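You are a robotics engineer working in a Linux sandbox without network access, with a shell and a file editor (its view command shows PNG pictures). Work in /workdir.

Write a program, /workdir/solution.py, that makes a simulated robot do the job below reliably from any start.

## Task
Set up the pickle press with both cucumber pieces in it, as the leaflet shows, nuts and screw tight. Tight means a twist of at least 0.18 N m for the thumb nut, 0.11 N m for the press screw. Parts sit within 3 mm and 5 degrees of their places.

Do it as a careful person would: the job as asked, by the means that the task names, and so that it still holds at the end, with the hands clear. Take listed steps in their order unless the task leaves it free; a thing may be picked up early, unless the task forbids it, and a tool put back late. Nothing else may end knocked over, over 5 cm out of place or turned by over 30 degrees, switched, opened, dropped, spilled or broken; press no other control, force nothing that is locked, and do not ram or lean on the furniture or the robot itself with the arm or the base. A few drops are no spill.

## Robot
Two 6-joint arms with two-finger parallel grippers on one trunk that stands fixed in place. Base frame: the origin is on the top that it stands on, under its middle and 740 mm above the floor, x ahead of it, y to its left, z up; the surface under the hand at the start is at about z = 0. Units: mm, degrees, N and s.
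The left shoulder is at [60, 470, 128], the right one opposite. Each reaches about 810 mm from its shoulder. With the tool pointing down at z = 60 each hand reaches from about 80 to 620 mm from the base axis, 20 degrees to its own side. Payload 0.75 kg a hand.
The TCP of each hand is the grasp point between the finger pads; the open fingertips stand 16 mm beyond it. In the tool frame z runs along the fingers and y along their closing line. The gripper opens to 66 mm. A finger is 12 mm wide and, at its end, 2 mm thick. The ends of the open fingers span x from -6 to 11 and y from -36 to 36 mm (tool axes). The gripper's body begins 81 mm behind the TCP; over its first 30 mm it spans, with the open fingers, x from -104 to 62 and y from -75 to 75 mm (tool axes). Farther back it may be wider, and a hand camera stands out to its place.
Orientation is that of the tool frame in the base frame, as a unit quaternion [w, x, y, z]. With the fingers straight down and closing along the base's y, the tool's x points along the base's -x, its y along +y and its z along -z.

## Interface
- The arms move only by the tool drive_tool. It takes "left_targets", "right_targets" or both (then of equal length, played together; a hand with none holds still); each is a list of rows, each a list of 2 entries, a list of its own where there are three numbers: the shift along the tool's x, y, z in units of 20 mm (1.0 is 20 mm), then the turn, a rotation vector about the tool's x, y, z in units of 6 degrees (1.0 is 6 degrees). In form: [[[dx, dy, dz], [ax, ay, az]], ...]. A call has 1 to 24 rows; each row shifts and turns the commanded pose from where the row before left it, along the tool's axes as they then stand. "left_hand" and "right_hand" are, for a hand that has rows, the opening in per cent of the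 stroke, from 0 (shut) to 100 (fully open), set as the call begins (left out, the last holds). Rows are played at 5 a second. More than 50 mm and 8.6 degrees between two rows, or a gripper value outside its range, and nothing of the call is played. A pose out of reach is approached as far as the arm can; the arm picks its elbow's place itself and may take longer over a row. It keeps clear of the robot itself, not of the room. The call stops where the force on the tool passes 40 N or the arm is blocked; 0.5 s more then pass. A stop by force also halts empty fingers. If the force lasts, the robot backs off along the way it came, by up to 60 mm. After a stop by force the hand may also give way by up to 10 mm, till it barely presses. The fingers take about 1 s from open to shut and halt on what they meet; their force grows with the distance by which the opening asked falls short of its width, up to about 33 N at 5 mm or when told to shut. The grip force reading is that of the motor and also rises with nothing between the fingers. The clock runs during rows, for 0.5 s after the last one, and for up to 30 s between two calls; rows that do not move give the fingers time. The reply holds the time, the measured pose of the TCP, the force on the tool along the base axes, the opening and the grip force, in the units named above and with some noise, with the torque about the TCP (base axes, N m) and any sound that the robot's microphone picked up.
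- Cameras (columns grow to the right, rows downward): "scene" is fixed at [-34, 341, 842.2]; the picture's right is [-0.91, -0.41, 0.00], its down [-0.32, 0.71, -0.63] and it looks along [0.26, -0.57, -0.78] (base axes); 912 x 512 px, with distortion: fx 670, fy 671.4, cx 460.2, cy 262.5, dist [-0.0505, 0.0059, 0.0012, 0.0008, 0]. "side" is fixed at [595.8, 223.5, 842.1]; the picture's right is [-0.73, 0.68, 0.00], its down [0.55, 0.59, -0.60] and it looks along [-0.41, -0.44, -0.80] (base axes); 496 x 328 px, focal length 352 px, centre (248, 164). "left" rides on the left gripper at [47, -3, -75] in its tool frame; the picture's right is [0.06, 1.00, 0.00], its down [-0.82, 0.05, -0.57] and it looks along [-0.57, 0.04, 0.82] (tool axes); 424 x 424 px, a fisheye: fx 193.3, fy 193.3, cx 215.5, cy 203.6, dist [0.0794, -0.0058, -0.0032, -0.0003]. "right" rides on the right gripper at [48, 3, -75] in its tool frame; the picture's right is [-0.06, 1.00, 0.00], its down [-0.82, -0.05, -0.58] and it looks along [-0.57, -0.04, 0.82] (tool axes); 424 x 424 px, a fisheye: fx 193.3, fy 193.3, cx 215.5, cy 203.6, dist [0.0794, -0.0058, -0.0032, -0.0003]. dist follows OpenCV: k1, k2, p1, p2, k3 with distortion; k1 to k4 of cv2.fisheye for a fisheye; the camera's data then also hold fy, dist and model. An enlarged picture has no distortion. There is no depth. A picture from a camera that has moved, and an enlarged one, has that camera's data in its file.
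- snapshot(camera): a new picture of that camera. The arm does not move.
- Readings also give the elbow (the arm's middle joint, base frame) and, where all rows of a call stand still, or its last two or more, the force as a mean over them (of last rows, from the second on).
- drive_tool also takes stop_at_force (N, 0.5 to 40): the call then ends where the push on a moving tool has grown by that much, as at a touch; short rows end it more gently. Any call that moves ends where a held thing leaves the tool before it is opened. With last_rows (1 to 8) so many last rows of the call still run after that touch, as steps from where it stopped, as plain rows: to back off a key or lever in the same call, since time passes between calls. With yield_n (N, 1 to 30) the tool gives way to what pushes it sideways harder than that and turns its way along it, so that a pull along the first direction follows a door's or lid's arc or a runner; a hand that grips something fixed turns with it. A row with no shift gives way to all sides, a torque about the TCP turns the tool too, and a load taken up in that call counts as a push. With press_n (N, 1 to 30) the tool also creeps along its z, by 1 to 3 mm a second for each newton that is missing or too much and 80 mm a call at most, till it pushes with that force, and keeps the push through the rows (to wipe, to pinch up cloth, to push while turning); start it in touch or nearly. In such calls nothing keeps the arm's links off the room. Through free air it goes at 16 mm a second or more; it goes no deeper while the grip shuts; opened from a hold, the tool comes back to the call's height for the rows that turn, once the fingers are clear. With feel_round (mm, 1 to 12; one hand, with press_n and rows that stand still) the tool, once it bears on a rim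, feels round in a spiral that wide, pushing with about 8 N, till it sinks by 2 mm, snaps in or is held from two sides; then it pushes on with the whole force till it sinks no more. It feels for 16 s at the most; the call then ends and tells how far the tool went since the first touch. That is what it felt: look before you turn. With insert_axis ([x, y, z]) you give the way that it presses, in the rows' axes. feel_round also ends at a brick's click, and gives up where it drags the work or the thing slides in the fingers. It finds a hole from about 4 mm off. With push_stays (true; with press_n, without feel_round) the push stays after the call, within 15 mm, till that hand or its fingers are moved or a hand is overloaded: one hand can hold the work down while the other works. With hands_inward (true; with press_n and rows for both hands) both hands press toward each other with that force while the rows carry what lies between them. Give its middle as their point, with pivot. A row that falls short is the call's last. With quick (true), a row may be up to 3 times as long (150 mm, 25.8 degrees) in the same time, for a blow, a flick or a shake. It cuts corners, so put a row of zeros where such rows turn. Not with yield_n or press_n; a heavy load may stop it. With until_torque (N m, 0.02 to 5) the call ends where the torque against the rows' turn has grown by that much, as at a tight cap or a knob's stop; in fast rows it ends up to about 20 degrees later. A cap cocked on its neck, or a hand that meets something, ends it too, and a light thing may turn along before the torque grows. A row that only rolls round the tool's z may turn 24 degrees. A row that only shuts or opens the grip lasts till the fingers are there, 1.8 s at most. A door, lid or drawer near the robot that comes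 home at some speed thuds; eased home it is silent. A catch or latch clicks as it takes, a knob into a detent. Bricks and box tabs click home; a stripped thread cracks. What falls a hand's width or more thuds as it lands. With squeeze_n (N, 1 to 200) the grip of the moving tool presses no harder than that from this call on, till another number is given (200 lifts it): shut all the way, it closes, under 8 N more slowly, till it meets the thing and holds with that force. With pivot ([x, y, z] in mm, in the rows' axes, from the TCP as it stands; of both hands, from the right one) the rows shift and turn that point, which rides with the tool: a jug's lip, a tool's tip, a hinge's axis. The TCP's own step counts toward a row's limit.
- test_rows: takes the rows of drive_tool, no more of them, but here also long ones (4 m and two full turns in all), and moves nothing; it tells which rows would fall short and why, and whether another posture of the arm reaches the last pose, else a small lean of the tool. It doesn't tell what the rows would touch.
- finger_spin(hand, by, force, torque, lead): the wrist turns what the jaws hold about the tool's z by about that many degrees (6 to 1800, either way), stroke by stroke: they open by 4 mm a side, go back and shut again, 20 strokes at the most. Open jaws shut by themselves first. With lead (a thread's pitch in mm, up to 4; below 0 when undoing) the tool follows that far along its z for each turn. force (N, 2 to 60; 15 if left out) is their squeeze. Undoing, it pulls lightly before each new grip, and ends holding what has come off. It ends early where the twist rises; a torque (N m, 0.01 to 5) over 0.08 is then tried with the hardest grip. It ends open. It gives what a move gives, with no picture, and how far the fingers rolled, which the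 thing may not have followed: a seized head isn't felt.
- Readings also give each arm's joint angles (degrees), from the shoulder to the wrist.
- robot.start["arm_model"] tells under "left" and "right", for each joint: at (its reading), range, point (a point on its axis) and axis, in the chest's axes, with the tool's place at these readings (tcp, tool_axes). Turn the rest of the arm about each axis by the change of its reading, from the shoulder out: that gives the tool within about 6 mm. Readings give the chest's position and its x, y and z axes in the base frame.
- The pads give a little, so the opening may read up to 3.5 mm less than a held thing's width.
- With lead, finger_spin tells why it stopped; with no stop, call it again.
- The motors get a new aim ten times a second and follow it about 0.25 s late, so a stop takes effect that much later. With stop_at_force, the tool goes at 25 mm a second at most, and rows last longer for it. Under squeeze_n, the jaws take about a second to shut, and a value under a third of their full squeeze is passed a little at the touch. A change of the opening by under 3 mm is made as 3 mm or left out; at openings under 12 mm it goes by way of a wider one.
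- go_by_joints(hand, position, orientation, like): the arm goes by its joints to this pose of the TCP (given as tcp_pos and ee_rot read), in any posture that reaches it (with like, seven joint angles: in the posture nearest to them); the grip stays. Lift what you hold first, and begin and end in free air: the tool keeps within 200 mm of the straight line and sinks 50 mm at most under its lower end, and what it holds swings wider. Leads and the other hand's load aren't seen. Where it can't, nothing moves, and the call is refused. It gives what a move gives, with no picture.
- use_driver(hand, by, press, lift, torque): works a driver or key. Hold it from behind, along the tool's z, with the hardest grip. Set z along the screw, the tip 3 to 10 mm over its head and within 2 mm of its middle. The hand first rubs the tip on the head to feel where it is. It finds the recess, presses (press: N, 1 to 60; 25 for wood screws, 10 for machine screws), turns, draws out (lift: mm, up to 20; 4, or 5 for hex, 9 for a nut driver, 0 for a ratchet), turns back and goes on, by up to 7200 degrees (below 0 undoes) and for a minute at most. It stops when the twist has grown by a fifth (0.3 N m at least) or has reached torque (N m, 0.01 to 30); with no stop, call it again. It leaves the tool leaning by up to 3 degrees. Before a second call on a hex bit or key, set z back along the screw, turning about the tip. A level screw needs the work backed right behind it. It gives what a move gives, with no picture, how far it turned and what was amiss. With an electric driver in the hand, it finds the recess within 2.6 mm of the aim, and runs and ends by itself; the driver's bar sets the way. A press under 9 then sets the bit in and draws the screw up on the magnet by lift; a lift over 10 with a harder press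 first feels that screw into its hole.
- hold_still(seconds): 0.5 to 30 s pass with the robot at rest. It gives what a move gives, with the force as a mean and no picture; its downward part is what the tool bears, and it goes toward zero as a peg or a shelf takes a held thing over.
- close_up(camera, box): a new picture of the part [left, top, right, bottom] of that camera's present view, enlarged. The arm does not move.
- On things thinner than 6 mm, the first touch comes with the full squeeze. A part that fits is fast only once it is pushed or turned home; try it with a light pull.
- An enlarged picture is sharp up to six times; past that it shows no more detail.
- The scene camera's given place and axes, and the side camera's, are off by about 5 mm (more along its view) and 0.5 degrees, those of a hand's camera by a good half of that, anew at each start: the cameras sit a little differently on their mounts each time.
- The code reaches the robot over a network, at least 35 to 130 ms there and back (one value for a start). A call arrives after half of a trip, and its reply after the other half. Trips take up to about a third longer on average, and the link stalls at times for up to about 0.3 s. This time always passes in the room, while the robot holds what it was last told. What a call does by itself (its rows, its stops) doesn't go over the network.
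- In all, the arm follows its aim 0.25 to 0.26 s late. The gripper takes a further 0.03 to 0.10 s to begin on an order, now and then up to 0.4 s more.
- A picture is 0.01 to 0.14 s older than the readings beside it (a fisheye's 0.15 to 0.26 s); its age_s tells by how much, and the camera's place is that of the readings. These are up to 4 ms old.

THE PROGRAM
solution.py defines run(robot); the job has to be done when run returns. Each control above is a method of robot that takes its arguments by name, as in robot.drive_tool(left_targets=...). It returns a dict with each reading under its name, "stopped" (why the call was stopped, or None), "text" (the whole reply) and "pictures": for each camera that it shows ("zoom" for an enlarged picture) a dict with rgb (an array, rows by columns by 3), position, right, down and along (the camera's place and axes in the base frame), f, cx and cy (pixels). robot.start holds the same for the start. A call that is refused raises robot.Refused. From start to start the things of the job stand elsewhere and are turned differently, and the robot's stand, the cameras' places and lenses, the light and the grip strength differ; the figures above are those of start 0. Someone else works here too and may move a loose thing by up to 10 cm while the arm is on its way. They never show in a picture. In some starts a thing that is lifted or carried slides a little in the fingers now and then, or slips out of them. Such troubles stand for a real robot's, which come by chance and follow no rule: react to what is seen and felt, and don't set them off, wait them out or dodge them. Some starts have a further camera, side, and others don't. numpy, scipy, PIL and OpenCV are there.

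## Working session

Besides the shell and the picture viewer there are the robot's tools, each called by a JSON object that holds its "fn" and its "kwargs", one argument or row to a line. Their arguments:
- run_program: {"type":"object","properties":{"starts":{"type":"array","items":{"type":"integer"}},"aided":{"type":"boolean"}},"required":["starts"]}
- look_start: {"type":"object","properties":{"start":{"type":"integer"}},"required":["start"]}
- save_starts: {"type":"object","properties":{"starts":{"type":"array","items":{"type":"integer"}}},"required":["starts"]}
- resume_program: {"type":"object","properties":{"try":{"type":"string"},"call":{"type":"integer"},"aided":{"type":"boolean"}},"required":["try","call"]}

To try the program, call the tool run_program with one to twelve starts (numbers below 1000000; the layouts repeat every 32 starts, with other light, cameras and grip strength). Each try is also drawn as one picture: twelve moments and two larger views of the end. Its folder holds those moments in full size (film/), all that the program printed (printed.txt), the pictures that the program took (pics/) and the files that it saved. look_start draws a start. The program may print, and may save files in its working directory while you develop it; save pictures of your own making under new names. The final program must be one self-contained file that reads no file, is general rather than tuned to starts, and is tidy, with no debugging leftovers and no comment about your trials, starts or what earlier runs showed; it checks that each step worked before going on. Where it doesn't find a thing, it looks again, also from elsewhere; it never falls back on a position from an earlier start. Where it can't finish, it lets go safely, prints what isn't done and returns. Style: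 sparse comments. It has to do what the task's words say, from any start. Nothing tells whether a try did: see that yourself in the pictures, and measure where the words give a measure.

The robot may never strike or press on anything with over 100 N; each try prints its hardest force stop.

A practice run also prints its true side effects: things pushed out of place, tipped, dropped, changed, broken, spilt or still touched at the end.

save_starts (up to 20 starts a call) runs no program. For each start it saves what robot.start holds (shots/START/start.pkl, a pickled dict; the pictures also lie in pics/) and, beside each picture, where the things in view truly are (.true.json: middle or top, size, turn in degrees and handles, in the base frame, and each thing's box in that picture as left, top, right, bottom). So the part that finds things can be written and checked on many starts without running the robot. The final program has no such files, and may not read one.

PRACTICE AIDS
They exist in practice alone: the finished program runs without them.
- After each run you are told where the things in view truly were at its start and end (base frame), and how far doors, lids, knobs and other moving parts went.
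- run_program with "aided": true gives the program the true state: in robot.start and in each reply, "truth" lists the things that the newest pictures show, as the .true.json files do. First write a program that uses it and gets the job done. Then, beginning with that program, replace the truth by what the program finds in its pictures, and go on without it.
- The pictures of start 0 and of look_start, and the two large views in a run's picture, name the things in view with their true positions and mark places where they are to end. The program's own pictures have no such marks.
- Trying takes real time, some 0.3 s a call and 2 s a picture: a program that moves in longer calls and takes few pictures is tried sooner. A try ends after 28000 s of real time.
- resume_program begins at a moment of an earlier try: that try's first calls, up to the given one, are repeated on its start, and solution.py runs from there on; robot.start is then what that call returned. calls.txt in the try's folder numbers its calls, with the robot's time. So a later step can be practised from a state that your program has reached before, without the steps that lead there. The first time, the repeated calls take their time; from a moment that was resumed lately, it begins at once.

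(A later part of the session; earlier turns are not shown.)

```bash
cd /workdir && cat src/85_thread.py; cat src/80_handle.py
```

```text
# ---------------------------------------------------------------- turning threads

SWEEP, ROLL_STIFFNESS, TIGHT = 162.0, 0.19, 0.32
PAD = vec(1.5, 0, 11)  # off the tool's axis, toward the pads' middle, or they squeeze a round part out
ON_THREAD, ASTRAY = vec(3, 3, 1.5, 0.3, 0.3, 0.1), 6.0

# The pads' height when the part is home and its growth with the part's, the fingers' opening,
# the part's width over its flats, its pitch, its height when home, and how the arm bears down to keep the frame put.
Thread = namedtuple("Thread", "level rise opening width pitch home press")
THREADS = {"nut": Thread(NUT_END + 10.5, 0.6, 44, 25.9, 1.25, NUT_END, 0.7),
           "screw": Thread(SCREW_END, 0.9, 58, 39.4, 4.0, SCREW_END, 1.8)}


class Turner(Handler):
    """Runs a nut or screw down its thread, stroke by stroke."""

    def height(self, thing):
        """How far the part has still to go down."""
        return thing.p[2] - self.room.frame.p[2] - THREADS[thing.kind].home

    def axle(self, arm, thing, roll):
        """The hand's pose on the part, as upright as the arm can reach."""
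        thread = THREADS[thing.kind]
        middle = vec(*thing.p[:2], self.room.frame.p[2] + thread.level + thread.rise * max(self.height(thing), -2))
        for lean in range(0, 16, 2):
            T = flat(*middle, heading(middle - arm.shoulder)) @ turn(y=-lean) @ DOWN @ shift(z=-PAD[2])
            if arm.reaches(shift(z=4) @ T, 2):
                break
        return T @ turn(z=roll - arm.rig.solve(T)[5]) @ shift(-PAD[0])

    @staticmethod
    def seated(arm, thing):
        return -0.9 < arm.width - THREADS[thing.kind].width < 6

    def sight(self, arm, thing):
        """Finds the part on its thread; where it has moved, the frame has gone with it."""
        view, before = arm.look(), flat(*thing.p, 0)
        scanned = scan(view, Thing(thing.kind, before), (), 18, 1.5)
        seen = self.refit([view], thing, [(before, ON_THREAD, 4), (scanned, ON_THREAD, 3)])
        self.move_frame(shift(*(thing.p - before[:3, 3])[:2]))
        return seen

    def regrip(self, arm, thing, roll, squeeze, pull=(0, 0, 0)):
        """Opens, rolls the hand back, looks where the part is and takes it again."""
        opening, loose = THREADS[thing.kind].opening, vec(4, 4, 3.5, 4, 4, 9)
        if not arm.aim_known or (np.abs(arm.miss(self.axle(arm, thing, arm.q[5]), PAD)[0]) > loose).any():
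            arm.fingers(opening)
            arm.regain_aim()
            arm.settle(self.axle(arm, thing, arm.q[5]), loose, 3, PAD)
        arm.drive(arm.resting_rows() + [STILL] + arm.rolling_rows(roll - arm.aim[5]) + [STILL], opening)
        if not self.sight(arm, thing):
            return False
        arm.settle(self.axle(arm, thing, arm.q[5]), vec(1.5, 1.5, 2.5, 2, 2, 9), 4, PAD)
        arm.drive(arm.resting_rows() + [STILL] * 3, 0, squeeze_n=squeeze)
        return arm.drive(arm.resting_rows(THREADS[thing.kind].press, pull) + [STILL]) and self.seated(arm, thing)

    def homeward(self):
        """A pull that keeps the strokes from walking the loose frame away."""
        drift = (self.room.frame.p - self.room.home) * (1, 1, 0)
        return -unit(drift) * np.interp(norm(drift), (0, 9.5), (0, 2.7))

    def stroke(self, arm, thing):
        """One sweep of the wrist, slower near the end of the thread; tells whether it met resistance."""
        begin, pitch = arm.q[5], THREADS[thing.kind].pitch
        free = arm.drive(arm.rolling_rows(SWEEP - arm.aim[5], 14 if self.height(thing) < pitch + 1 else 23.5), until_torque=0.12)
        thing.T = shift(z=pitch * (begin - arm.q[5]) / 360) @ thing.T
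        return not free

    def tighten(self, arm, thing):
        """Turns on by small steps until the wrist feels the twist; tells whether it did."""
        felt, slack = 0.0, arm.aim[5] - arm.q[5]
        while arm.aim[5] < 60 and arm.drive(arm.rolling_rows((1.5 * TIGHT - felt) / ROLL_STIFFNESS)) and self.seated(arm, thing):
            felt = max(0, arm.twist + ROLL_STIFFNESS * (arm.aim[5] - arm.q[5] - slack)) / 2
            if felt > TIGHT:
                return True
        return False

    def straddle(self, arm, thing):
        """Brings the open fingers down beside a part, if it shows from above to sit on its thread."""
        self.use(arm)
        arm.travel(arm.within_reach(self.axle(arm, thing, -SWEEP) @ shift(z=-HOVER)), OPEN, still=4)
        seen, sure = self.sight(arm, thing), self.follow_frame([arm.look()])
        off = np.abs(apply(inv(self.room.frame.T), thing.p)[:2]) - (POST_X * (thing.kind == "nut"), 0)
        return seen and not (sure and norm(off) > ASTRAY) and arm.go(self.axle(arm, thing, -SWEEP), pace=15)

    def screw_down(self, arm, thing):
        """Turns the part until it is tight; tells whether it came to that."""
        for count in range(12 * self.straddle(arm, thing)):
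            if not any(self.regrip(arm, thing, -SWEEP, 12, self.homeward()) for _ in range(2)):
                break
            resisted = self.stroke(arm, thing)
            if not self.seated(arm, thing):
                break
            if resisted or count > 8:
                if any(self.regrip(arm, thing, 0, 200) for _ in range(2)) and self.tighten(arm, thing):
                    return True
        return False

    def ease(self, arm, thing):
        """Undoes a tight part by half a turn, the first bit with the hardest grip."""
        thread, thing.T = THREADS[thing.kind], shift(z=-self.height(thing)) @ thing.T
        for squeeze, by in ((200, 30), (12, SWEEP)) * self.straddle(arm, thing):
            if any(self.regrip(arm, thing, 0, squeeze) for _ in range(2)):
                arm.drive(arm.rolling_rows(-by, 14))
                thing.T = shift(z=thread.pitch * by / 360) @ thing.T
        self.let_go(arm, thread.width + 2, 18)

    def fasten(self, arm, thing, place):
        """Lets go of a part at the start of its thread and runs it home; tells whether it stayed on the thread."""
        tight = False
        for tries in itertools.count():
            self.let_go(arm, 0, 20)
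            place = shift(z=thing.p[2] - (self.room.frame.T @ place)[2, 3]) @ place
            if norm(self.check(arm, thing, place, ON_THREAD)[:2]) > ASTRAY or self.height(thing) < -14:
                return False
            if tight and self.height(thing) < 4:
                return True
            if tries == 8:
                raise Failed(f"the {thing.kind} does not get tight")
            arm = self.nearer(thing)
            tight = self.screw_down(arm, thing)


# ---------------------------------------------------------------- picking and placing

IN_HAND = vec(1.5, 0.8, 0.8, 1.0, 1.5, 1.5)
SLID = vec(6, 1.0, 6, 4, 12, 4)
FOLLOW = vec(6, 6, 1.5, 0.3, 0.3, 3)
SEATED, ASKEW = vec(3, 3, 0.5, 0.3, 0.3, 3), vec(6, 6, 6, 5, 5, 6)
LEDGES = {"board": 9, "yoke": YOKE_H, "dish": DISH_FLOOR, "lid": 8, "frame": BASE_TOP}
TRIALS = ((0, 0), (0, 0), (1, 1), (-1, -1), (1, -1), (-1, 1))


class Handler(Survey):
    """Takes parts from where they lie to where they belong."""

    def __init__(self, robot):
        super().__init__(robot)
        self.placed, self.guide = [], None

    def other(self, arm):
        return self.arms[self.arms[0] is arm]

    def nearer(self, thing):
        return min(self.arms, key=lambda arm: norm(arm.shoulder - thing.p))

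    def use(self, arm):
        self.park(self.other(arm))

    def refit(self, views, thing, guesses=None, axes=np.eye(3)):
        """Fits the thing anew from guesses (pose, spread, reach); a later one has to do clearly better to count."""
        best, others = None, self.room.without(thing)
        for T, sigma, reach in guesses or [(thing.T, thing.sigma, 8)]:
            trial = Thing(thing.kind, T, sigma)
            trial.axes = axes
            fit(views, [trial], np.geomspace(reach, 1.1, 2 + int(np.log2(reach))), others)
            if trial.support > 0.45 and trial.seen > (1.15 * best.seen if best else 11):
                best = trial
                if best.support > 0.85 and best.seen > 25:
                    break
        if best:
            thing.T, thing.support, thing.seen = best.T, best.support, best.seen
        return bool(best)

    def spot(self, thing, views, area):
        """Looks for a loose part. A small one may lie on something else; one view may take the leaflet's print for it."""
        others, small, finds = self.room.without(thing), thing.kind in ("cucumber", "nut", "screw"), []
        for base in [None] + [t for t in others if small and t.kind in LEDGES]:
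            floor = base.p[2] + LEDGES[base.kind] if base else 0
            for found in find(thing.kind, views, others, around(base.p, 125) if base else area, floor, fallen=True):
                middle = apply(found.T, found.skin()).mean(0)
                borne = not base or base.distance(vec(*middle[:2], floor)) < 2
                printed = small and len(views) == 1 and middle[0] > self.room.home[0] + 115
                if found.support > 0.5 and borne and not printed and all(t.distance(middle) > 3 for t in others):
                    finds.append(found)
        if finds:
            best = max(finds, key=lambda t: t.score * t.support * t.seen)
            thing.T, thing.sigma = best.T, best.sigma
        return bool(finds)

    def search(self, thing, arm):
        """Looks for a part that has gone: near its last place first, then all over the table."""
        for yaw in (0, 70, -70):
            T = arm.vantage(thing.p * (1, 1, 0), 240, yaw)
            if T is not None:
                arm.travel(T, OPEN, still=4)
                if self.spot(thing, [arm.look()], around(thing.p, 200)):
                    return
        for lookouts, seeker in itertools.product((LOOKOUTS, MORE_LOOKOUTS), (arm, self.other(arm))):
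            self.use(seeker)
            if self.spot(thing, self.look_round(seeker, lookouts), TABLE):
                return
        raise Failed(f"the {thing.kind} was not found")

    def refresh(self, view, but):
        """Follows the loose things in a view that may have been moved."""
        for thing in self.room.without(self.room.frame, *self.placed, *but):
            if view.shows(view.project(apply(thing.T, thing.skin()))).mean() > 0.7 and apart(view.T, thing.T) < 260:
                trial = Thing(thing.kind, thing.T, thing.sigma)
                fit([view], [trial], (4, 2), self.room.without(thing))
                if trial.support < 0.35:
                    self.spot(thing, [view], around(thing.p, 140))

    def close_look(self, arm, thing):
        wide = arm.look()
        return [wide, arm.magnify(wide, apply(thing.T, thing.skin()))]

    def approach(self, arm, thing, G):
        """Looks at a part from just short of the hand's pose on it, and returns that pose."""
        self.use(arm)
        planned = thing.T
        arm.travel(arm.within_reach(thing.T @ G @ shift(z=-HOVER)), OPEN, still=4)
        views = self.close_look(arm, thing)
        if not self.refit(views, thing):
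            if not self.spot(thing, views[:1], around(thing.p, 150)):
                self.search(thing, arm)
            raise Retry
        self.refresh(views[0], [thing])
        if thing.kind == "nut":
            thing.T = right_way(views[1], thing)
        if apart(planned, thing.T) > 6 or angle(planned[:3, 2], thing.T[:3, 2]) > 45:
            raise Retry
        return thing.T @ G

    def drag(self, thing):
        """Where no grip has room, the fingertips bear on the part and draw it into the open."""
        arm, G, way = dragging(self.arms, self.room, thing)
        T = self.approach(arm, thing, G)
        arm.go(shift(z=12) @ T, opening=20)
        arm.go(shift(z=-12) @ T, way @ shift(z=-12) @ T, pace=8, learn=False)
        arm.lift(HOVER, learn=False)
        thing.T = way @ thing.T

    def pick(self, arm, thing, grip):
        T = self.approach(arm, thing, grip.G)
        if awkwardness(arm, T, grip.opening, [thing]) == np.inf:
            raise Retry
        above = arm.within_reach(T @ shift(z=-min(HOVER, apply(thing.T, thing.skin())[:, 2].max() - T[2, 3] + 22)))
        arm.go(above, opening=grip.opening)
        arm.settle(above, vec(1.5, 1.5, 6, 2, 2, 2), 3)
        free = arm.go(T, pace=15) and norm(between(arm.T, T)[:3]) < 9
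        if not (free and (arm.settle(T, vec(1.4, 1.4, 2, 2, 2, 2), 2) or arm.sink(T))):
            arm.failures.append(T)
            arm.go(arm.within_reach(T @ shift(z=-HOVER)), learn=False)
            raise Retry
        arm.fingers(0, squeeze_n=200)
        if not self.holds(arm, grip):
            arm.failures.append(T)
            self.let_go(arm, grip.width)
            raise Retry
        inside = inv(arm.T) @ thing.T
        inside[1, 3] -= apply(inside, grip.G[:3, 3])[1]
        arm.held, arm.grip, arm.grasp = thing, grip, inv(inside)
        if thing in self.placed:
            self.placed.remove(thing)

    @staticmethod
    def holds(arm, grip):
        return grip.width - 8 < arm.width < grip.width + 5

    def let_go(self, arm, width, room=12.0):
        """Opens the fingers and draws them off the part."""
        arm.held = None
        arm.fingers(max(width, arm.width) + room)
        arm.go(arm.within_reach(arm.T @ shift(z=-HOVER)), pace=25, learn=False)

    def lose(self, arm):
        thing = arm.held
        arm.held = None
        arm.fingers(OPEN)
        self.search(thing, arm)
        raise Retry

    def measure_grasp(self, arm, views, firm=True):
        """Takes from the views how the part sits in the fingers, where it may have slid or pivoted."""
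        thing = arm.held
        pivoted = [(arm.T @ shift(z=4) @ turn(y=by) @ shift(z=-4) @ inv(grasp), SLID, 10)
                   for by in (0, -12, 12, -24, 24) for grasp in [arm.grasp] + [arm.grip.G] * (not firm)]
        seen = self.refit(views, thing, [(thing.T, IN_HAND, 3)] * firm + pivoted, arm.T[:3, :3])
        arm.grasp = inv(thing.T) @ arm.T
        return seen

    def inspect(self, arm, grip):
        """Makes sure of the part in the fingers; returns the wide and the enlarged view."""
        views = self.close_look(arm, arm.held)
        if not self.measure_grasp(arm, views) and grip.width < 8:
            self.lose(arm)
        return views

    def witness(self, arm, own):
        """A hand cannot see a held part lean toward its camera, so the other hand looks from the side."""
        other = self.other(arm)
        self.room.hands = [Thing("hand", arm.T, solids=HULL)]
        T = other.vantage(self.guide.p + (0, 0, 35), 130, slant=45, offset=-25)
        if T is not None:
            other.travel(T, OPEN, still=4)
            self.side_look(other, arm, own)
            self.park(other)
            arm.read(other.reply)
        self.room.hands = []

    def side_look(self, other, arm, own):
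        thing, guide = arm.held, self.guide
        arm.read(other.reply)
        own.q = arm.q
        own.place()
        wide = other.look()
        close = other.magnify(wide, np.vstack([apply(thing.T, thing.skin()), guide.p]))
        for view in (wide, close):
            view.mask |= view.hand_mask(arm.T, arm.width)
        seen = Thing(guide.kind, guide.T, FOLLOW)
        fit([wide, close], [seen], (10, 6, 3, 1.5, 1.1), self.room.without(guide))
        if seen.support > 0.45:
            close.lay_onto(guide, seen.T)
            self.measure_grasp(arm, [own, close], firm=False)

    def carry(self, arm, grip, goal, height, aside=0.0):
        """Takes the held part to this height over a goal, aside so as not to hide it."""
        arm.lift(12, pace=15, learn=False, still=1)
        if self.holds(arm, grip):
            arm.travel(arm.leaning(shift(z=height) @ goal @ arm.grasp @ shift(-aside)), still=4)
        if not self.holds(arm, grip):
            self.lose(arm)

    def lower(self, arm, goal, entry, tolerance):
        """Lets the part down to its goal, lined up where it enters, this much higher; gives the height that is left."""
        T, thing = goal @ arm.grasp, arm.held
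        tip = apply(inv(arm.grasp), (0, 0, SCREW_TIP * (thing.kind == "screw")))
        over = shift(z=max(entry + 5, thing.p[2] - goal[2, 3])) @ T
        arm.go(*[over] * bool(apart(over, arm.T) > 5), shift(z=entry + 5) @ T, pace=15)
        arm.settle(shift(z=entry + 4) @ T, tolerance, tip=tip)
        if arm.sink(shift(z=max(entry - 6, -1.5)) @ T, tip, 3) and entry > 8:
            if entry > 12:
                arm.go(shift(z=-1) @ T, pace=6, learn=False)
            arm.sink(shift(z=-1) @ T, tip, 3)
        return thing.p[2] - goal[2, 3]

    def move_frame(self, change):
        for thing in [self.room.frame] + self.placed:
            thing.T = change @ thing.T

    def follow(self, views, mark, guess, support, seen=0):
        """Refits a part of the press; where it fits well, all that is built goes along."""
        before = mark.T
        sure = self.refit(views, mark, [(guess, FOLLOW, 6)]) and mark.support > support and mark.seen > seen
        change, mark.T = mark.T @ inv(before), before
        if sure:
            self.move_frame(change)
        return sure

    def follow_frame(self, views):
        """Takes the frame, and a guide on it, as this hand sees them; tells whether the frame is where it was."""
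        sure = self.follow(views, self.room.frame, self.room.frame.T, 0.68, 20)
        if self.guide:
            self.follow(views, self.guide, self.guide.T, 0.45)
        return sure

    def find_frame(self, arm):
        """Looks for the frame from above, with a free hand."""
        frame, arm = self.room.frame, self.other(arm) if arm.held else arm
        self.use(arm)
        for yaw, sway in ((0, 0), (65, 16), (-65, -16), (-20, 20), (20, -20)):
            T = arm.vantage(frame.p, 280, yaw, sway)
            if T is not None:
                arm.travel(T, OPEN, still=4)
                view = arm.look()
                if self.follow([view], frame, scan(view, frame, self.room.without(frame), 120, 4, range(-48, 49, 4)), 0.68, 90):
                    return
        raise Failed("the press frame was not found again")

    def hover(self, arm, grip, place, height, aside):
        """Holds the part over its place on the frame, and measures both."""
        frame, thing = self.room.frame, arm.held
        for again in (False, True):
            self.carry(arm, grip, frame.T @ place, height, aside)
            wide, close = self.inspect(arm, grip)
            if self.follow_frame([wide] + ([arm.magnify(wide, apply(frame.T @ place, thing.skin()))] if aside else [])) or again:
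                break
            self.find_frame(arm)
            self.use(arm)
        if thing.kind == "screw":
            self.witness(arm, close)

    def build_in(self, arm, grip, place, height, entry, tolerance, near=3.0, aside=0.0):
        """Takes the held part down to its place on the frame, lifting it to look anew where it catches."""
        thing, planned = arm.held, self.room.frame.T @ place @ grip.G
        for ahead, across in TRIALS:
            self.hover(arm, grip, place, height, aside)
            goal = self.room.frame.T @ place
            changed = (np.abs(between(planned, goal @ arm.grasp)) > (12, 12, 12, 5, 5, 8)).any()
            if changed and awkwardness(arm, goal @ arm.grasp, arm.width, self.room.all(thing.kind)) == np.inf:
                break
            offset = apply(turn(z=heading(-arm.T[:3, 0])), (ahead, across, 0))
            left = self.lower(arm, pose(offset) @ goal, entry, tolerance)
            if not self.holds(arm, grip):
                self.lose(arm)
            if left < near:
                return
        self.put_down(arm, grip)
        raise Retry

    def look_back(self, arm, thing):
        """Views of a part that has been set down; the frame is measured along with it."""
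        arm.go(arm.within_reach(shift(z=20) @ arm.T), opening=OPEN, still=4)
        views = self.close_look(arm, thing)
        if not self.follow_frame(views[:1]):
            self.find_frame(arm)
        return views

    def check(self, arm, thing, place, sigma=SEATED):
        """Tells how far off its place on the frame a part has come to lie."""
        views = self.look_back(arm, thing)
        goal = self.room.frame.T @ place
        if not self.refit(views, thing, [(goal, sigma, 8), (thing.T, ASKEW, 12)]):
            self.search(thing, arm)
        return between(goal, thing.T)

    def set_aside(self, arm, grip, goal):
        thing = arm.held
        self.carry(arm, grip, goal, 25)
        self.refresh(arm.look(), [thing])
        self.lower(arm, goal, 2, ROUGH)
        self.let_go(arm, grip.width)
        thing.T = goal

    def put_down(self, arm, grip):
        """Sets the held part on a free spot of the table."""
        thing, spots = arm.held, []
        for cost, spot in free_spots(self.room, thing):
            cost += awkwardness(arm, spot @ arm.grasp, grip.opening, [thing])
            spots += [(cost, spot)] * int(cost < np.inf)
            if len(spots) > 30:
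                break
        if not spots:
            raise Failed(f"there is no room to put the {thing.kind} down")
        self.set_aside(arm, grip, min(spots, key=lambda s: s[0])[1])

    def advance(self, thing, goals, put):
        """One move of a part; tells whether put, which sets it down on a goal and checks it, is content."""
        move = plan(self.arms, self.room, thing, goals)
        if move.cost == np.inf:
            self.drag(thing)
            return False
        self.pick(move.arm, thing, move.grip)
        if not move.final:
            self.set_aside(move.arm, move.grip, move.goal)
        return move.final and put(move.arm, move.grip, inv(self.room.frame.T) @ move.goal)

    def bring(self, thing, goals, put, arrived=lambda thing: False):
        for _ in range(16):
            with contextlib.suppress(Retry):
                if arrived(thing) or self.advance(thing, goals(), put):
                    self.placed.append(thing)
                    return
        raise Failed(f"the {thing.kind} could not be put in its place")
```

```bash
cd /workdir && cat dev/calls.py dev/show.py; python3 dev/calls.py 066_start212 376 448 | cut -c1-220
```

```text
# calls.py RUN FROM TO [name of a thing for its truth]
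import sys; sys.path.insert(0,'/workdir/dev')
from core import *
run,a,b=sys.argv[1],int(sys.argv[2]),int(sys.argv[3]); want=sys.argv[4] if len(sys.argv)>4 else 'frame'
import os; n0=int(open(f'/workdir/runs/{run}/base.txt').read().split()[1]) if os.path.exists(f'/workdir/runs/{run}/base.txt') else 0
for n,(name,k,r) in enumerate([x for x in tape(run) if 'refused' not in x[2]],n0):
    if a<=n<=b:
        h=next((h for h in('left','right') if h+'_targets' in k or k.get('hand')==h),None)
        tr=r.get('truth'); tr=tr if isinstance(tr,list) else (tr or {}).get('things',[])
        t=[(np.int32(x['centre']).tolist(),int(x['yaw'])) for x in tr if want in x['name']]
        if h:
            rows=np.array(k.get(h+'_targets',[STILL]),float); T=tp(r,h)
            print(n,r['time'],len(rows),'roll',int(rows[:,1,2].sum()*6),{a[-4:]:round(b,1) for a,b in k.items() if isinstance(b,(int,float))},r[h+'_tcp_pos'],'lean %.0f'%(180-tilt(T)),'q',[r[h+'_joint angles'][i] for i in(1,3,6)],'w',r[h+'_gripper_width'],'F',r[h+'_force'],*t)
        else: print(n,name,*t)
import sys; sys.path.insert(0,'/workdir/dev')
from core import *
arms,V=views_of(sys.argv[1]); N=list(map(int,sys.argv[3:])) or [v.n for v in V if v.zoom][-12:]; print(N)
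ims=[draw(v,[]) for n in N for v in V if v.n==n]
mont(ims,'/tmp/a.png',min(len(ims),int(sys.argv[2])),{1:900,2:620,3:480}.get(int(sys.argv[2]),400))
376 snapshot
377 625.9 3 roll 0 {} [401.0, 17.7, 133.7] lean 4 q [47.2, 34.2, 161.5] w 44.2 F [5.3, -8.0, 1.9]
378 627.1 3 roll 0 {} [400.5, 17.9, 130.5] lean 4 q [47.1, 34.9, 161.5] w 44.2 F [7.0, -8.6, 2.2]
379 628.7 4 roll 0 {'ze_n': 12, 'hand': 0.0} [401.2, 14.2, 132.3] lean 5 q [47.2, 34.6, 161.1] w 26.2 F [-2.7, 3.6, -0.6]
380 629.7 2 roll 0 {} [402.0, 15.0, 131.2] lean 5 q [47.4, 34.3, 161.1] w 26.2 F [-7.3, 11.1, -1.2]
381 634.5 24 roll 323 {'rque': 0.1} [404.5, 17.7, 129.3] lean 4 q [47.6, 34.3, -67.1] w 27.1 F [-6.0, 9.9, 1.3]
382 635.6 2 roll 0 {'hand': 66.7} [405.0, 17.0, 124.9] lean 4 q [47.6, 35.2, -66.9] w 44.2 F [4.0, -6.7, 1.8]
383 636.5 1 roll 0 {} [405.3, 16.8, 124.6] lean 5 q [47.6, 35.4, -66.9] w 44.7 F [5.2, -6.5, 6.4]
384 637.7 3 roll 0 {} [401.9, 15.5, 124.7] lean 4 q [47.1, 36.2, -66.8] w 44.2 F [4.6, -6.7, 1.0]
385 639.5 6 roll -66 {'hand': 66.7} [398.8, 17.1, 123.6] lean 4 q [46.9, 36.6, -0.2] w 44.2 F [3.7, -5.6, 1.3]
386 snapshot
387 640.9 3 roll 0 {} [407.4, 14.1, 131.2] lean 5 q [48.3, 32.6, -0.3] w 44.2 F [-6.9, 7.9, -2.4]
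388 642.1 3 roll 0 {} [405.2, 11.4, 127.2] lean 4 q [49.5, 31.2, -0.1] w 44.2 F [-5.6, 9.3, -2.3]
389 643.3 3 roll 0 {} [405.3, 11.2, 127.5] lean 4 q [50.0, 30.2, -0.1] w 44.2 F [-5.8, 9.3, -1.8]
390 644.5 3 roll 0 {} [404.7, 13.3, 127.4] lean 4 q [50.0, 30.2, 0.2] w 44.2 F [-5.1, 7.2, -2.1]
391 645.9 4 roll 0 {'ze_n': 200, 'hand': 0.0} [404.0, 14.5, 126.9] lean 4 q [49.9, 30.4, 0.3] w 27.1 F [-0.8, -2.1, -0.4]
392 646.9 2 roll 0 {} [403.8, 14.7, 126.9] lean 4 q [49.7, 30.8, 0.4] w 27.1 F [-1.6, 1.5, -0.1]
393 647.7 1 roll 2 {} [403.1, 15.5, 126.9] lean 4 q [49.7, 30.8, -1.3] w 27.1 F [-1.8, 3.1, -0.2]
394 648.5 1 roll 1 {} [403.0, 15.6, 126.7] lean 4 q [49.7, 30.8, -3.2] w 27.1 F [5.6, -8.6, 6.3]
395 649.3 1 roll 1 {} [403.0, 15.6, 126.7] lean 4 q [49.7, 30.8, -5.1] w 27.1 F [-1.7, 1.5, -0.2]
396 650.1 1 roll 1 {} [402.8, 15.7, 126.6] lean 4 q [49.7, 30.9, -7.2] w 27.1 F [4.7, -8.3, 8.3]
397 650.9 1 roll 1 {} [402.7, 15.9, 126.6] lean 4 q [49.8, 30.6, -9.3] w 27.1 F [-6.2, 8.9, -0.1]
398 651.7 1 roll 2 {} [402.7, 15.8, 125.9] lean 4 q [49.6, 31.2, -11.5] w 27.0 F [6.6, -8.2, 10.1]
399 652.5 1 roll 2 {} [402.6, 16.2, 125.9] lean 4 q [49.6, 31.2, -13.6] w 26.8 F [-3.7, 6.0, 0.5]
400 653.3 1 roll 2 {} [402.6, 16.3, 126.0] lean 4 q [49.8, 30.8, -16.1] w 26.4 F [-6.4, 9.7, -0.5]
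401 654.0 1 roll 2 {} [402.6, 16.3, 126.3] lean 4 q [49.9, 30.5, -18.2] w 26.2 F [-4.4, 6.9, 0.0]
402 654.9 1 roll 2 {} [402.6, 16.2, 126.3] lean 3 q [50.0, 30.4, -20.1] w 26.1 F [2.5, -2.3, 1.1]
403 655.6 1 roll 1 {} [402.6, 16.1, 126.4] lean 3 q [50.0, 30.3, -21.8] w 26.1 F [-6.8, 9.2, 0.2]
404 656.4 1 roll 1 {} [402.6, 16.1, 126.3] lean 3 q [50.0, 30.3, -23.4] w 25.9 F [-0.4, 0.8, 0.4]
405 657.2 1 roll 1 {} [402.6, 16.0, 126.3] lean 3 q [50.0, 30.3, -24.7] w 25.9 F [-2.1, 1.6, -0.2]
406 658.0 1 roll 1 {} [402.5, 16.1, 126.2] lean 3 q [49.7, 30.9, -26.0] w 26.1 F [6.7, -9.4, 8.1]
407 658.8 1 roll 1 {} [402.5, 16.2, 126.3] lean 3 q [50.0, 30.3, -27.0] w 26.1 F [-6.2, 8.7, -0.7]
408 659.6 1 roll 1 {} [402.5, 16.3, 126.2] lean 3 q [50.0, 30.4, -28.4] w 26.1 F [4.8, -7.6, 9.4]
409 660.4 1 roll 1 {} [402.5, 16.5, 126.2] lean 3 q [49.6, 31.2, -29.8] w 26.2 F [-5.0, 7.4, -0.6]
410 661.2 1 roll 1 {} [402.4, 16.7, 126.2] lean 3 q [49.6, 31.1, -31.0] w 26.2 F [-5.1, 6.8, -0.1]
411 662.0 1 roll 1 {} [402.5, 17.0, 126.2] lean 3 q [49.6, 31.1, -32.6] w 26.4 F [-3.7, 6.9, -0.4]
412 662.9 1 roll 1 {} [402.5, 17.2, 125.9] lean 3 q [49.6, 31.1, -34.2] w 26.6 F [5.2, -7.6, 8.7]
413 663.7 1 roll 1 {} [402.5, 17.3, 125.8] lean 3 q [49.4, 31.5, -35.5] w 26.7 F [-4.2, 6.5, -0.1]
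414 664.5 1 roll 1 {} [402.6, 17.5, 125.8] lean 3 q [49.7, 31.0, -37.1] w 26.8 F [1.6, -3.9, 4.4]
415 665.3 1 roll 1 {} [402.8, 17.4, 125.6] lean 3 q [49.4, 31.7, -38.3] w 26.8 F [4.3, -6.8, 9.2]
416 666.1 1 roll 1 {} [402.9, 17.8, 125.6] lean 3 q [49.3, 31.8, -40.2] w 26.8 F [-4.4, 6.2, -0.2]
417 666.8 1 roll 1 {} [402.9, 18.2, 125.4] lean 3 q [49.2, 32.0, -41.7] w 27.0 F [3.7, -4.5, 9.2]
418 667.6 1 roll 1 {} [403.4, 18.1, 125.4] lean 3 q [49.9, 30.8, -43.3] w 27.0 F [-1.8, 2.5, 2.1]
419 668.5 1 roll 1 {} [404.0, 18.4, 125.4] lean 3 q [49.9, 30.6, -44.7] w 27.0 F [-5.7, 9.0, 0.4]
420 669.3 1 roll 1 {} [404.3, 18.8, 125.4] lean 4 q [50.2, 30.0, -47.0] w 26.6 F [2.7, -1.3, 7.9]
421 670.1 1 roll 2 {} [404.7, 19.2, 125.2] lean 4 q [49.8, 30.9, -49.2] w 26.2 F [5.1, -2.1, 8.9]
422 671.1 1 roll 2 {} [405.1, 19.7, 125.2] lean 4 q [50.0, 30.5, -51.5] w 25.9 F [1.9, 0.6, 10.3]
423 671.9 1 roll 2 {} [405.5, 20.1, 125.2] lean 4 q [49.9, 30.8, -53.6] w 25.8 F [-4.7, 10.7, 0.3]
424 672.7 1 roll 2 {} [405.9, 20.5, 125.4] lean 4 q [49.9, 30.8, -55.5] w 25.6 F [0.1, 2.2, 1.8]
425 673.5 1 roll 1 {} [406.2, 20.8, 125.3] lean 4 q [49.7, 31.1, -57.1] w 25.6 F [1.4, 3.6, 3.1]
426 674.3 1 roll 1 {} [406.4, 21.1, 125.2] lean 4 q [49.7, 31.2, -58.9] w 25.5 F [4.7, -2.9, 6.6]
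427 675.0 1 roll 1 {} [406.6, 21.3, 125.2] lean 4 q [49.7, 31.2, -60.2] w 25.5 F [2.2, 1.1, 6.2]
428 676.4 2 roll 0 {'hand': 66.7} [401.8, 17.3, 125.5] lean 3 q [49.7, 31.1, -61.1] w 43.5 F [-2.2, 2.8, -0.7]
429 679.6 13 roll -223 {'hand': 66.7} [394.3, 8.9, 126.4] lean 3 q [49.4, 31.6, 161.0] w 43.6 F [2.7, -8.9, -0.8]
430 snapshot
431 681.0 3 roll -1 {} [406.5, 36.7, 130.8] lean 2 q [45.9, 37.0, 160.9] w 43.4 F [4.6, -9.9, -1.1]
432 682.2 3 roll 0 {} [414.0, 40.1, 128.0] lean 3 q [45.6, 38.2, 160.7] w 43.5 F [5.3, -6.4, 1.6]
433 683.4 3 roll 0 {} [414.1, 37.5, 127.0] lean 3 q [45.3, 39.1, 160.2] w 43.5 F [0.2, -1.1, -1.9]
434 684.9 4 roll 0 {'ze_n': 12, 'hand': 0.0} [417.2, 42.2, 124.1] lean 3 q [45.1, 40.0, 160.0] w 11.8 F [0.8, 0.5, -2.5]
435 685.9 2 roll 0 {} [414.1, 41.5, 125.5] lean 3 q [44.4, 41.1, 160.0] w 0.0 F [9.8, -11.6, 6.4]
436 687.5 2 roll 0 {'hand': 66.7} [409.9, 44.4, 122.7] lean 2 q [44.3, 41.6, 160.2] w 43.8 F [2.9, -5.1, 1.7]
437 688.7 3 roll 0 {} [413.3, 39.7, 127.5] lean 3 q [46.0, 37.6, 159.9] w 43.8 F [-6.0, 7.8, -3.1]
438 690.1 4 roll -2 {'hand': 66.7} [412.4, 39.9, 128.2] lean 2 q [46.0, 37.4, 161.9] w 43.8 F [-2.3, 2.5, -2.0]
439 snapshot
440 691.7 2 roll 0 {'hand': 96.7} [412.3, 40.0, 131.4] lean 3 q [46.0, 36.8, 161.9] w 63.8 F [-4.2, 5.0, -2.7]
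441 693.5 6 roll 0 {} [406.1, 48.4, 179.7] lean 3 q [45.4, 28.6, 162.0] w 63.8 F [-6.5, 7.4, -2.8]
442 695.3 6 roll 0 {'hand': 100.0} [401.3, 55.1, 206.3] lean 3 q [43.7, 26.4, 162.1] w 63.8 F [7.0, -8.7, 5.6]
443 snapshot
444 close_up
445 701.3 24 roll 154 {'hand': 100.0} [398.8, 53.8, 236.7] lean 13 q [29.7, 46.5, 8.6] w 63.8 F [5.9, -7.7, 2.6]
446 702.9 5 roll 7 {'hand': 100.0} [400.1, 52.1, 236.3] lean 14 q [29.5, 47.1, 1.1] w 63.8 F [5.4, -8.5, 3.4]
447 snapshot
448 716.4 24 roll -120 {'hand': 100.0} [423.4, 27.2, 154.1] lean 37 q [38.1, 54.3, 100.2] w 63.8 F [0.6, -0.7, 2.4]
```

```bash
cd /workdir && cat src/50_arm.py
```

```text
# ---------------------------------------------------------------- the room

class Room:
    """What is known to stand round the robot."""

    def __init__(self):
        self.parts, self.hands, self.frame, self.home = [], [], None, None
        self.fixtures = [Thing("trunk", pose(), solids=[(104, 104, 52, 0, 70, 0, 0), (64, 64, 32, 0, 900, 0, 0)])] + [
            Thing("mount", shift(60, y, 0), solids=[(216, 212, 85, 0, 93, 0, 0), (140, 140, 70, 0, 160, 0, 0),
                                                    (110, 90, 5, 0, 80, -110, 0)]) for y in (-470, 470)]

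    def all(self, kind):
        return [t for t in self.parts if t.kind == kind]

    def without(self, *things):
        return [t for t in self.parts if t not in things]

    def edge(self):
        """The room is known to be free only a little beyond the parts and the right arm's mount."""
        return min([t.p[1] for t in self.parts] + [-470]) - 92

    def gaps(self, balls, skip=()):
        """For each obstacle, how far each set of balls keeps from it; the last is the leaflet's possible place."""
        P, r = balls[..., :3], balls[..., 3]
        x, y, z = np.moveaxis(P, -1, 0)
        gaps = [t.distance(P) for t in self.without(*skip) + self.hands + self.fixtures]
        gaps.append(y - self.edge())
        fx, fy = self.frame.p[:2] if self.frame else (np.inf, 0)
        gaps.append(np.maximum.reduce([(fx + 88 - x) * 0.89 + z * 0.45, np.abs(y - fy) - 300, z - 270]))
        return np.minimum((np.array(gaps) - r).min(-1), 1e3)


# ---------------------------------------------------------------- moving an arm

STILL = [[0, 0, 0], [0, 0, 0]]
OPEN = 66.0
# By how much a joint's aim has to lead it, going backward and forward; its growth with reach; how far it may vary.
LAG = np.array([(-0.17, -2.22, -0.6, 0, -0.2, 0), (0.14, -0.2, 0.15, 0, -0.2, 0)])
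LAG_REACH = np.array([(0, -2.1, 0, 0, 0, 0), (0, -1.1, 0, 0, 0, 0)])
LAG_RANGE = vec(0.25, 0.7, 0.8, 0.3, 0.6, 0.2)
WRIST = np.arange(6) > 2  # these joints stick and slip by coarse steps
ROUGH, FAIR, FINE = vec(2, 2, 3, 2, 2, 2), vec(0.8, 0.8, 1.5, 1, 1, 1), vec(0.4, 0.4, 1.5, 1, 1, 2)


class Arm:
    """One arm. Its joints lag behind their aim by friction and sag, which are learned as it goes."""

    def __init__(self, robot, name, room):
        self.robot, self.name, self.room = robot, name, room
        self.side = 1 if name == "left" else -1
        self.shoulder = vec(60, 470 * self.side, 128)
        self.held = self.grip = self.grasp = self.gain = None
        self.read(robot.start)
        self.rig = Rig(self.shoulder, inv(chain(self.shoulder, self.q)[0]) @ camera_pose(robot.start["pictures"][name]))
        self.aim, self.aim_known = self.q.copy(), False
        self.lag, self.way, self.failures = LAG.copy(), np.zeros(6), []

    def read(self, reply):
        self.reply, self.width = reply, float(reply[self.name + "_gripper_width"])
        self.twist = reply[self.name + "_ft_torque"][2]
        q = np.delete(reply[self.name + "_joint angles"], 2) * vec(-self.side, 1, 1, -self.side, 1, -self.side)
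        tcp = pose(reply[self.name + "_tcp_pos"], Rotation.from_quat(np.roll(reply[self.name + "_ee_rot"], -1)).as_matrix())
        J = twists(self.shoulder, q)
        self.q = q + np.linalg.solve(J.T @ J + np.eye(6), J.T @ between(chain(self.shoulder, q)[0], tcp))
        if self.held:
            self.held.T = self.T @ inv(self.grasp)

    @property
    def T(self):
        return self.rig.tool(self.q)

    def reaches(self, T, margin=0.0):
        q = self.rig.solve(T)
        return bool(np.all((q > Q_LOW + margin) & (q < Q_HIGH - margin))) and self.elbow_room(q) > 0

    def elbow_room(self, q):
        """How far the top of the upper arm, which swings back for near poses, keeps from the room's edge."""
        return self.shoulder[1] + UPPER * np.sin(np.radians(q[1])) * np.sin(np.radians(q[0])) - 32 - self.room.edge()

    def balls(self, q, load):
        """The hand with its load and the forearm, as balls."""
        T, _, points = chain(self.shoulder, q + self.rig.offsets(q))
        centres = np.vstack([apply(T, load[:, :3]), np.linspace(points[3], points[2], 5)[1:]])
        return np.column_stack([centres, np.r_[load[:, 3], 28, 28, 28, 35]])

    def load(self, width):
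        if not self.held:
            return hand_balls(width)
        skin = apply(inv(self.grasp), self.held.skin())
        return np.vstack([hand_balls(width), np.column_stack([skin, np.zeros(len(skin))])])

    def drive(self, rows, opening=None, **options):
        """Tells whether all the rows were played."""
        if opening is not None:
            options[self.name + "_hand"] = float(np.clip(100 * opening / OPEN, 0, 100))
        for first in range(0, len(rows), 24):
            self.read(self.robot.drive_tool(**{self.name + "_targets": rows[first:first + 24]}, **options))
            if self.reply["stopped"] or "out of reach" in self.reply["text"]:
                self.forget_aim()
                return False
        return True

    def lags(self, q):
        return self.lag + LAG_REACH * self.rig.levers(q)[0]

    def forget_aim(self):
        self.aim, self.aim_known, self.way = self.q + self.lags(self.q).mean(0), False, np.zeros(6)

    def regain_aim(self):
        """In free air: gives the arm an absolute aim again."""
        if not self.aim_known:
            aim = self.q + self.lags(self.q).mean(0)
            T = chain(self.shoulder, aim)[0]
            try:
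                reply = self.robot.go_by_joints(
                    hand=self.name, position=T[:3, 3].tolist(), like=list(self.reply[self.name + "_joint angles"]),
                    orientation=np.roll(Rotation.from_matrix(T[:3, :3]).as_quat(), 1).tolist())
            except self.robot.Refused:
                return
            self.aim, self.aim_known = aim, True
            self.read(reply)

    def rows_along(self, aims, pace):
        """Rows that take the aim through these joint angles, at no more than pace mm a row."""
        dense = [self.aim]
        for q in aims:
            dense += list(np.linspace(dense[-1], q, 2 + int(np.abs(q - dense[-1]).max() / 3))[1:])
        poses = [chain(self.shoulder, q)[0] for q in dense]
        steps = np.array([between(A, B) for A, B in zip(poses, poses[1:])])
        cost = np.max([norm(steps[:, :3], axis=1) / pace, norm(steps[:, 3:], axis=1) / 7.5,
                       np.abs(np.diff(dense, axis=0)).max(1) / 9], axis=0)
        total = np.r_[0, np.cumsum(cost + 1e-9)]
        rows, A = [], poses[0]
        for s in np.linspace(0, total[-1], 2 + int(total[-1]))[1:]:
            B = chain(self.shoulder, np.array([np.interp(s, total, column) for column in np.transpose(dense)]))[0]
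            step, A = inv(A) @ B, B
            rows.append([(step[:3, 3] / 20).tolist(), (rotvec(step) / 6).tolist()])
        self.aim = dense[-1]
        return rows

    def leading_rows(self, legs, pace):
        """Rows that take the joints through the legs' angles; also which joints they use, and where these end."""
        at, used, rows = self.q.copy(), WRIST.copy(), []
        for leg in legs:
            aims = []
            for q in leg:
                moves = np.abs(q - at) > 0.02
                self.way[moves], at[moves] = np.sign(q - at)[moves], q[moves]
                used |= moves
                aims.append(np.where(used, at + np.choose(self.way > 0, self.lags(at)), self.aim))
            rows += self.rows_along(aims, pace) + [STILL]
        return rows, used, at

    def resting_rows(self, press=0.0, pull=(0, 0, 0)):
        """Rows that aim at the middle of the friction, or beside it by pull; the shoulder bears down by press."""
        self.way = np.zeros(6)
        lead = self.lags(self.q).mean(0)[:3] + (0, press, 0) + inv(twists(self.shoulder, self.q)[:3, :3]) @ pull
        return self.rows_along([np.r_[self.q[:3] + lead, self.aim[3:]]], 40)

    def rolling_rows(self, by, pace=23.5):
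        count = 1 + int(abs(by) / pace)
        self.aim = self.aim + vec(0, 0, 0, 0, 0, by)
        return [[[0, 0, 0], [0, 0, by / count / 6]]] * count

    def play(self, legs, pace=40, still=2, learn=True, **options):
        rows, used, at = self.leading_rows(legs, pace)
        if not self.drive(rows + [STILL] * (still - 1), **options):
            return False
        if learn and self.aim_known:
            share = np.where(WRIST, 0.25, 0.8 * used * np.array([self.way < 0, self.way > 0]))
            self.lag = np.clip(self.lag + share * (at - self.q), LAG - LAG_RANGE, LAG + LAG_RANGE)
        return True

    def line(self, A, B):
        steps = 1 + int(max(norm(between(A, B)[:3]) / 8, norm(between(A, B)[3:]) / 4))
        return [self.rig.solve(self.within_reach(blend(A, B, s))) for s in np.linspace(0, 1, steps + 1)[1:]]

    def within_reach(self, T, bend=Q_LOW[2]):
        """T, moved toward the shoulder or away from it, and leaned, as far as the arm needs."""
        inward = np.r_[unit((self.shoulder - T[:3, 3] + HAND * T[:3, 2])[:2]), 0]
        for _ in range(200):
            q = self.rig.solve(T)
            if q[2] <= bend or self.elbow_room(q) <= 0:
                T = shift(*inward * (1.5 if q[2] <= bend else -3)) @ T
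            elif q[4] > Q_HIGH[4]:
                T = nudge(T, np.r_[0, 0, 0, -0.5 * chain(self.shoulder, q)[1][4]])
            else:
                break
        return T

    def leaning(self, T):
        """T, leaned about the TCP as far as the arm needs to reach it with ease."""
        axis = np.cross(unit((T[:3, 3] - self.shoulder) * (1, 1, 0)), (0, 0, 1))
        poses = [nudge(T, np.r_[0, 0, 0, axis * lean]) for lean in sorted(range(-30, 31, 3), key=abs)]
        return next((P for P in poses if self.reaches(P, 8)), self.within_reach(T))

    def go(self, *poses, **options):
        return self.play([self.line(A, B) for A, B in zip((self.T,) + poses, poses)], **options)

    def miss(self, T, tip):
        """The twist that is lacking to T, and the twist that each joint gives, both at a point of the tool."""
        J, lever = twists(self.shoulder, self.q), self.T[:3, :3] @ tip
        J[:3] += np.radians(np.cross(J[3:].T, lever)).T
        return between(self.T @ pose(tip), T @ pose(tip)), J

    def settle(self, T, tolerance, rounds=6, tip=vec(0, 0, 16)):
        """Small moves, each by those joints that promise the least error, until the tool is at T."""
        for left in range(rounds, -1, -1):
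            error, J = self.miss(T, tip)
            error, J, options = error / tolerance, J / tolerance[:, None], []
            if np.abs(error).max() < 1 or not left:
                return bool(np.abs(error).max() < 1)
            for use in itertools.product((0, 1), repeat=6):
                K = J * use
                dq = np.linalg.solve(K.T @ K + 1e-3 * np.eye(6), K.T @ error)
                jitter = np.where(WRIST, 0.15, 0.04 + 0.08 * np.ptp(LAG, axis=0) * (dq * self.way < 0))
                options.append((norm(error - K @ dq) ** 2 + norm(K * jitter) ** 2, dq))
            if not self.play([[self.q + min(options[1:], key=lambda o: o[0])[1]]]):
                return False

    def dip(self, T, tip):
        """The leg of a short move of a point of the tool to its place in T, with the wrist held still."""
        error, J = self.miss(T, tip)
        step = np.r_[np.linalg.solve(J[:3, :3], error[:3]), 0, 0, 0]
        return [self.q + step * share for share in (0.5, 1)]

    def sink(self, T, tip=vec(0, 0, 16), near=2.5):
        """Goes down to T, pushing harder while it stays short; tells whether it got there."""
        for more in (0, 3, 7):
            if -self.miss(T, tip)[0][2] < near or not self.play([self.dip(shift(z=-more) @ T, tip)], pace=5, learn=False):
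                break
        return -self.miss(T, tip)[0][2] < near

    def slide(self, T, way, tip=vec(0, 0, 16)):
        """Bears down on what lies under the fingertips in T, and takes it a short way along."""
        T, lead = shift(z=T[2, 3] - self.T[2, 3]) @ self.T, vec(0, 0, -4)
        for _ in range(6):
            self.play([self.dip(pose(lead) @ T, tip)], pace=5, learn=False)
            lacking = self.miss(pose(way) @ T, tip)[0][:2]
            if norm(lacking) < 0.5:
                return
            lead[:2] += 0.7 * lacking

    def rolled(self, T):
        """T, turned about its z to where the last joint stands now."""
        return T @ turn(z=self.q[5] - self.rig.solve(T)[5])

    def route(self, T, width):
        """The lowest way up, over and down to T that keeps clear of everything, or else the clearest."""
        here, load, best = self.T, self.load(width), None
        for z, lean in itertools.product(np.arange(min(max(here[2, 3], T[2, 3]), 260), 345, 20), (False, True)):
            raised = [shift(z=max(0, z - P[2, 3])) @ P for P in (here, T)]
            A, B = (self.leaning(P) if lean else self.within_reach(P, Q_LOW[2] + 10) for P in raised)
            if lean and np.allclose([A, B], raised):
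                continue
            a, b = self.rig.solve(A), self.rig.solve(B)
            over = list(np.linspace(a, b, 2 + int(np.abs(b - a).max() / 3)))[1:]
            legs = [self.line(here, A)] * int(norm(between(here, A)) > 3) + [over]
            legs += [self.line(B, T)] * int(norm(between(B, T)) > 0.01)
            lack = self.tightness([self.q] + [q for leg in legs for q in leg], load)
            if best is None or lack < best[0] - 1:
                best = lack, legs
            if lack < 1:
                break
        return best[1]

    def tightness(self, path, load):
        """How much clearance a path lacks; right at its ends it may be as near to things as the ends are."""
        balls = np.array([self.balls(q, load) for q in path])
        gaps = np.vstack([self.room.gaps(balls, [self.held]), (balls[..., 2] - balls[..., 3]).min(1)])
        xy = np.array([self.rig.tool(q)[:2, 3] for q in path])
        need = np.minimum(*(gaps[:, [end]] - 3 + norm(xy - xy[end], axis=1) / 2 for end in (0, -1)))
        limits = 10 * np.max(path[1:] - Q_HIGH), -5 - min(map(self.elbow_room, path))
        return np.maximum(0, np.r_[(np.minimum(need, 24) - gaps).max(1), limits]).sum()

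    def travel(self, T, opening=None, still=2):
        """Goes to T through free air, more slowly after a stop; it ends early where it loses its load."""
        width = self.width
        for pace in (32 if self.held else 45, 20, 12):
            self.regain_aim()
            if self.play(self.route(T, max(self.width, opening or 0)), pace, still, opening=opening):
                return
            if self.held and self.width < width / 2:
                return
            self.lift(30, pace=15, learn=False)
        raise Failed(f"the {self.name} arm is held up on its way")

    def lift(self, height, **options):
        return self.go(shift(z=height) @ self.T, **options)

    def fingers(self, opening, **options):
        self.drive([STILL] * 2, opening, **options)

    def look(self):
        view = View(self.robot.snapshot(camera=self.name)["pictures"][self.name], self.rig, self.q, self.width)
        self.gain = view.gain
        return view

    def magnify(self, view, points):
        """An enlarged picture of that part of the view which holds the points."""
        uv = np.clip(view.project(points), 0, view.size - 1)
        half = np.clip(np.ptp(uv, axis=0).max() / 2 + 8, 36, 150)
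        middle = np.clip((uv.min(0) + uv.max(0)) / 2, half, view.size - 1 - half)
        reply = self.robot.close_up(camera=self.name, box=[int(v) for v in np.r_[middle - half, middle + half]])
        return View(reply["pictures"]["zoom"], self.rig, self.q, self.width, self.gain)

    def vantage(self, point, distance, yaw=0.0, sway=0.0, slant=0.0, offset=35.0):
        """A clear pose with the point in the open part of the picture; the tool leans if it has to."""
        outward, load = heading(point - self.shoulder), self.load(OPEN)
        for lean, extra, more in itertools.product(sorted(range(-35, 50, 7), key=abs), (0, 40, 80), (0, 30, -30)):
            R = turn(z=outward) @ turn(y=-slant - lean) @ turn(x=sway) @ turn(z=yaw + more) @ DOWN
            T = pose(point) @ R @ shift(-offset, 0, -distance - extra)
            if self.reaches(T, 8) and self.room.gaps(self.balls(self.rig.solve(T), load), [self.held]).min() > 15:
                return T
        return None
```

```bash
cd /workdir && python3 dev/show.py 066_start212 3 376 386 430 439 443 447
```

```text
[376, 386, 430, 439, 443, 447]
```

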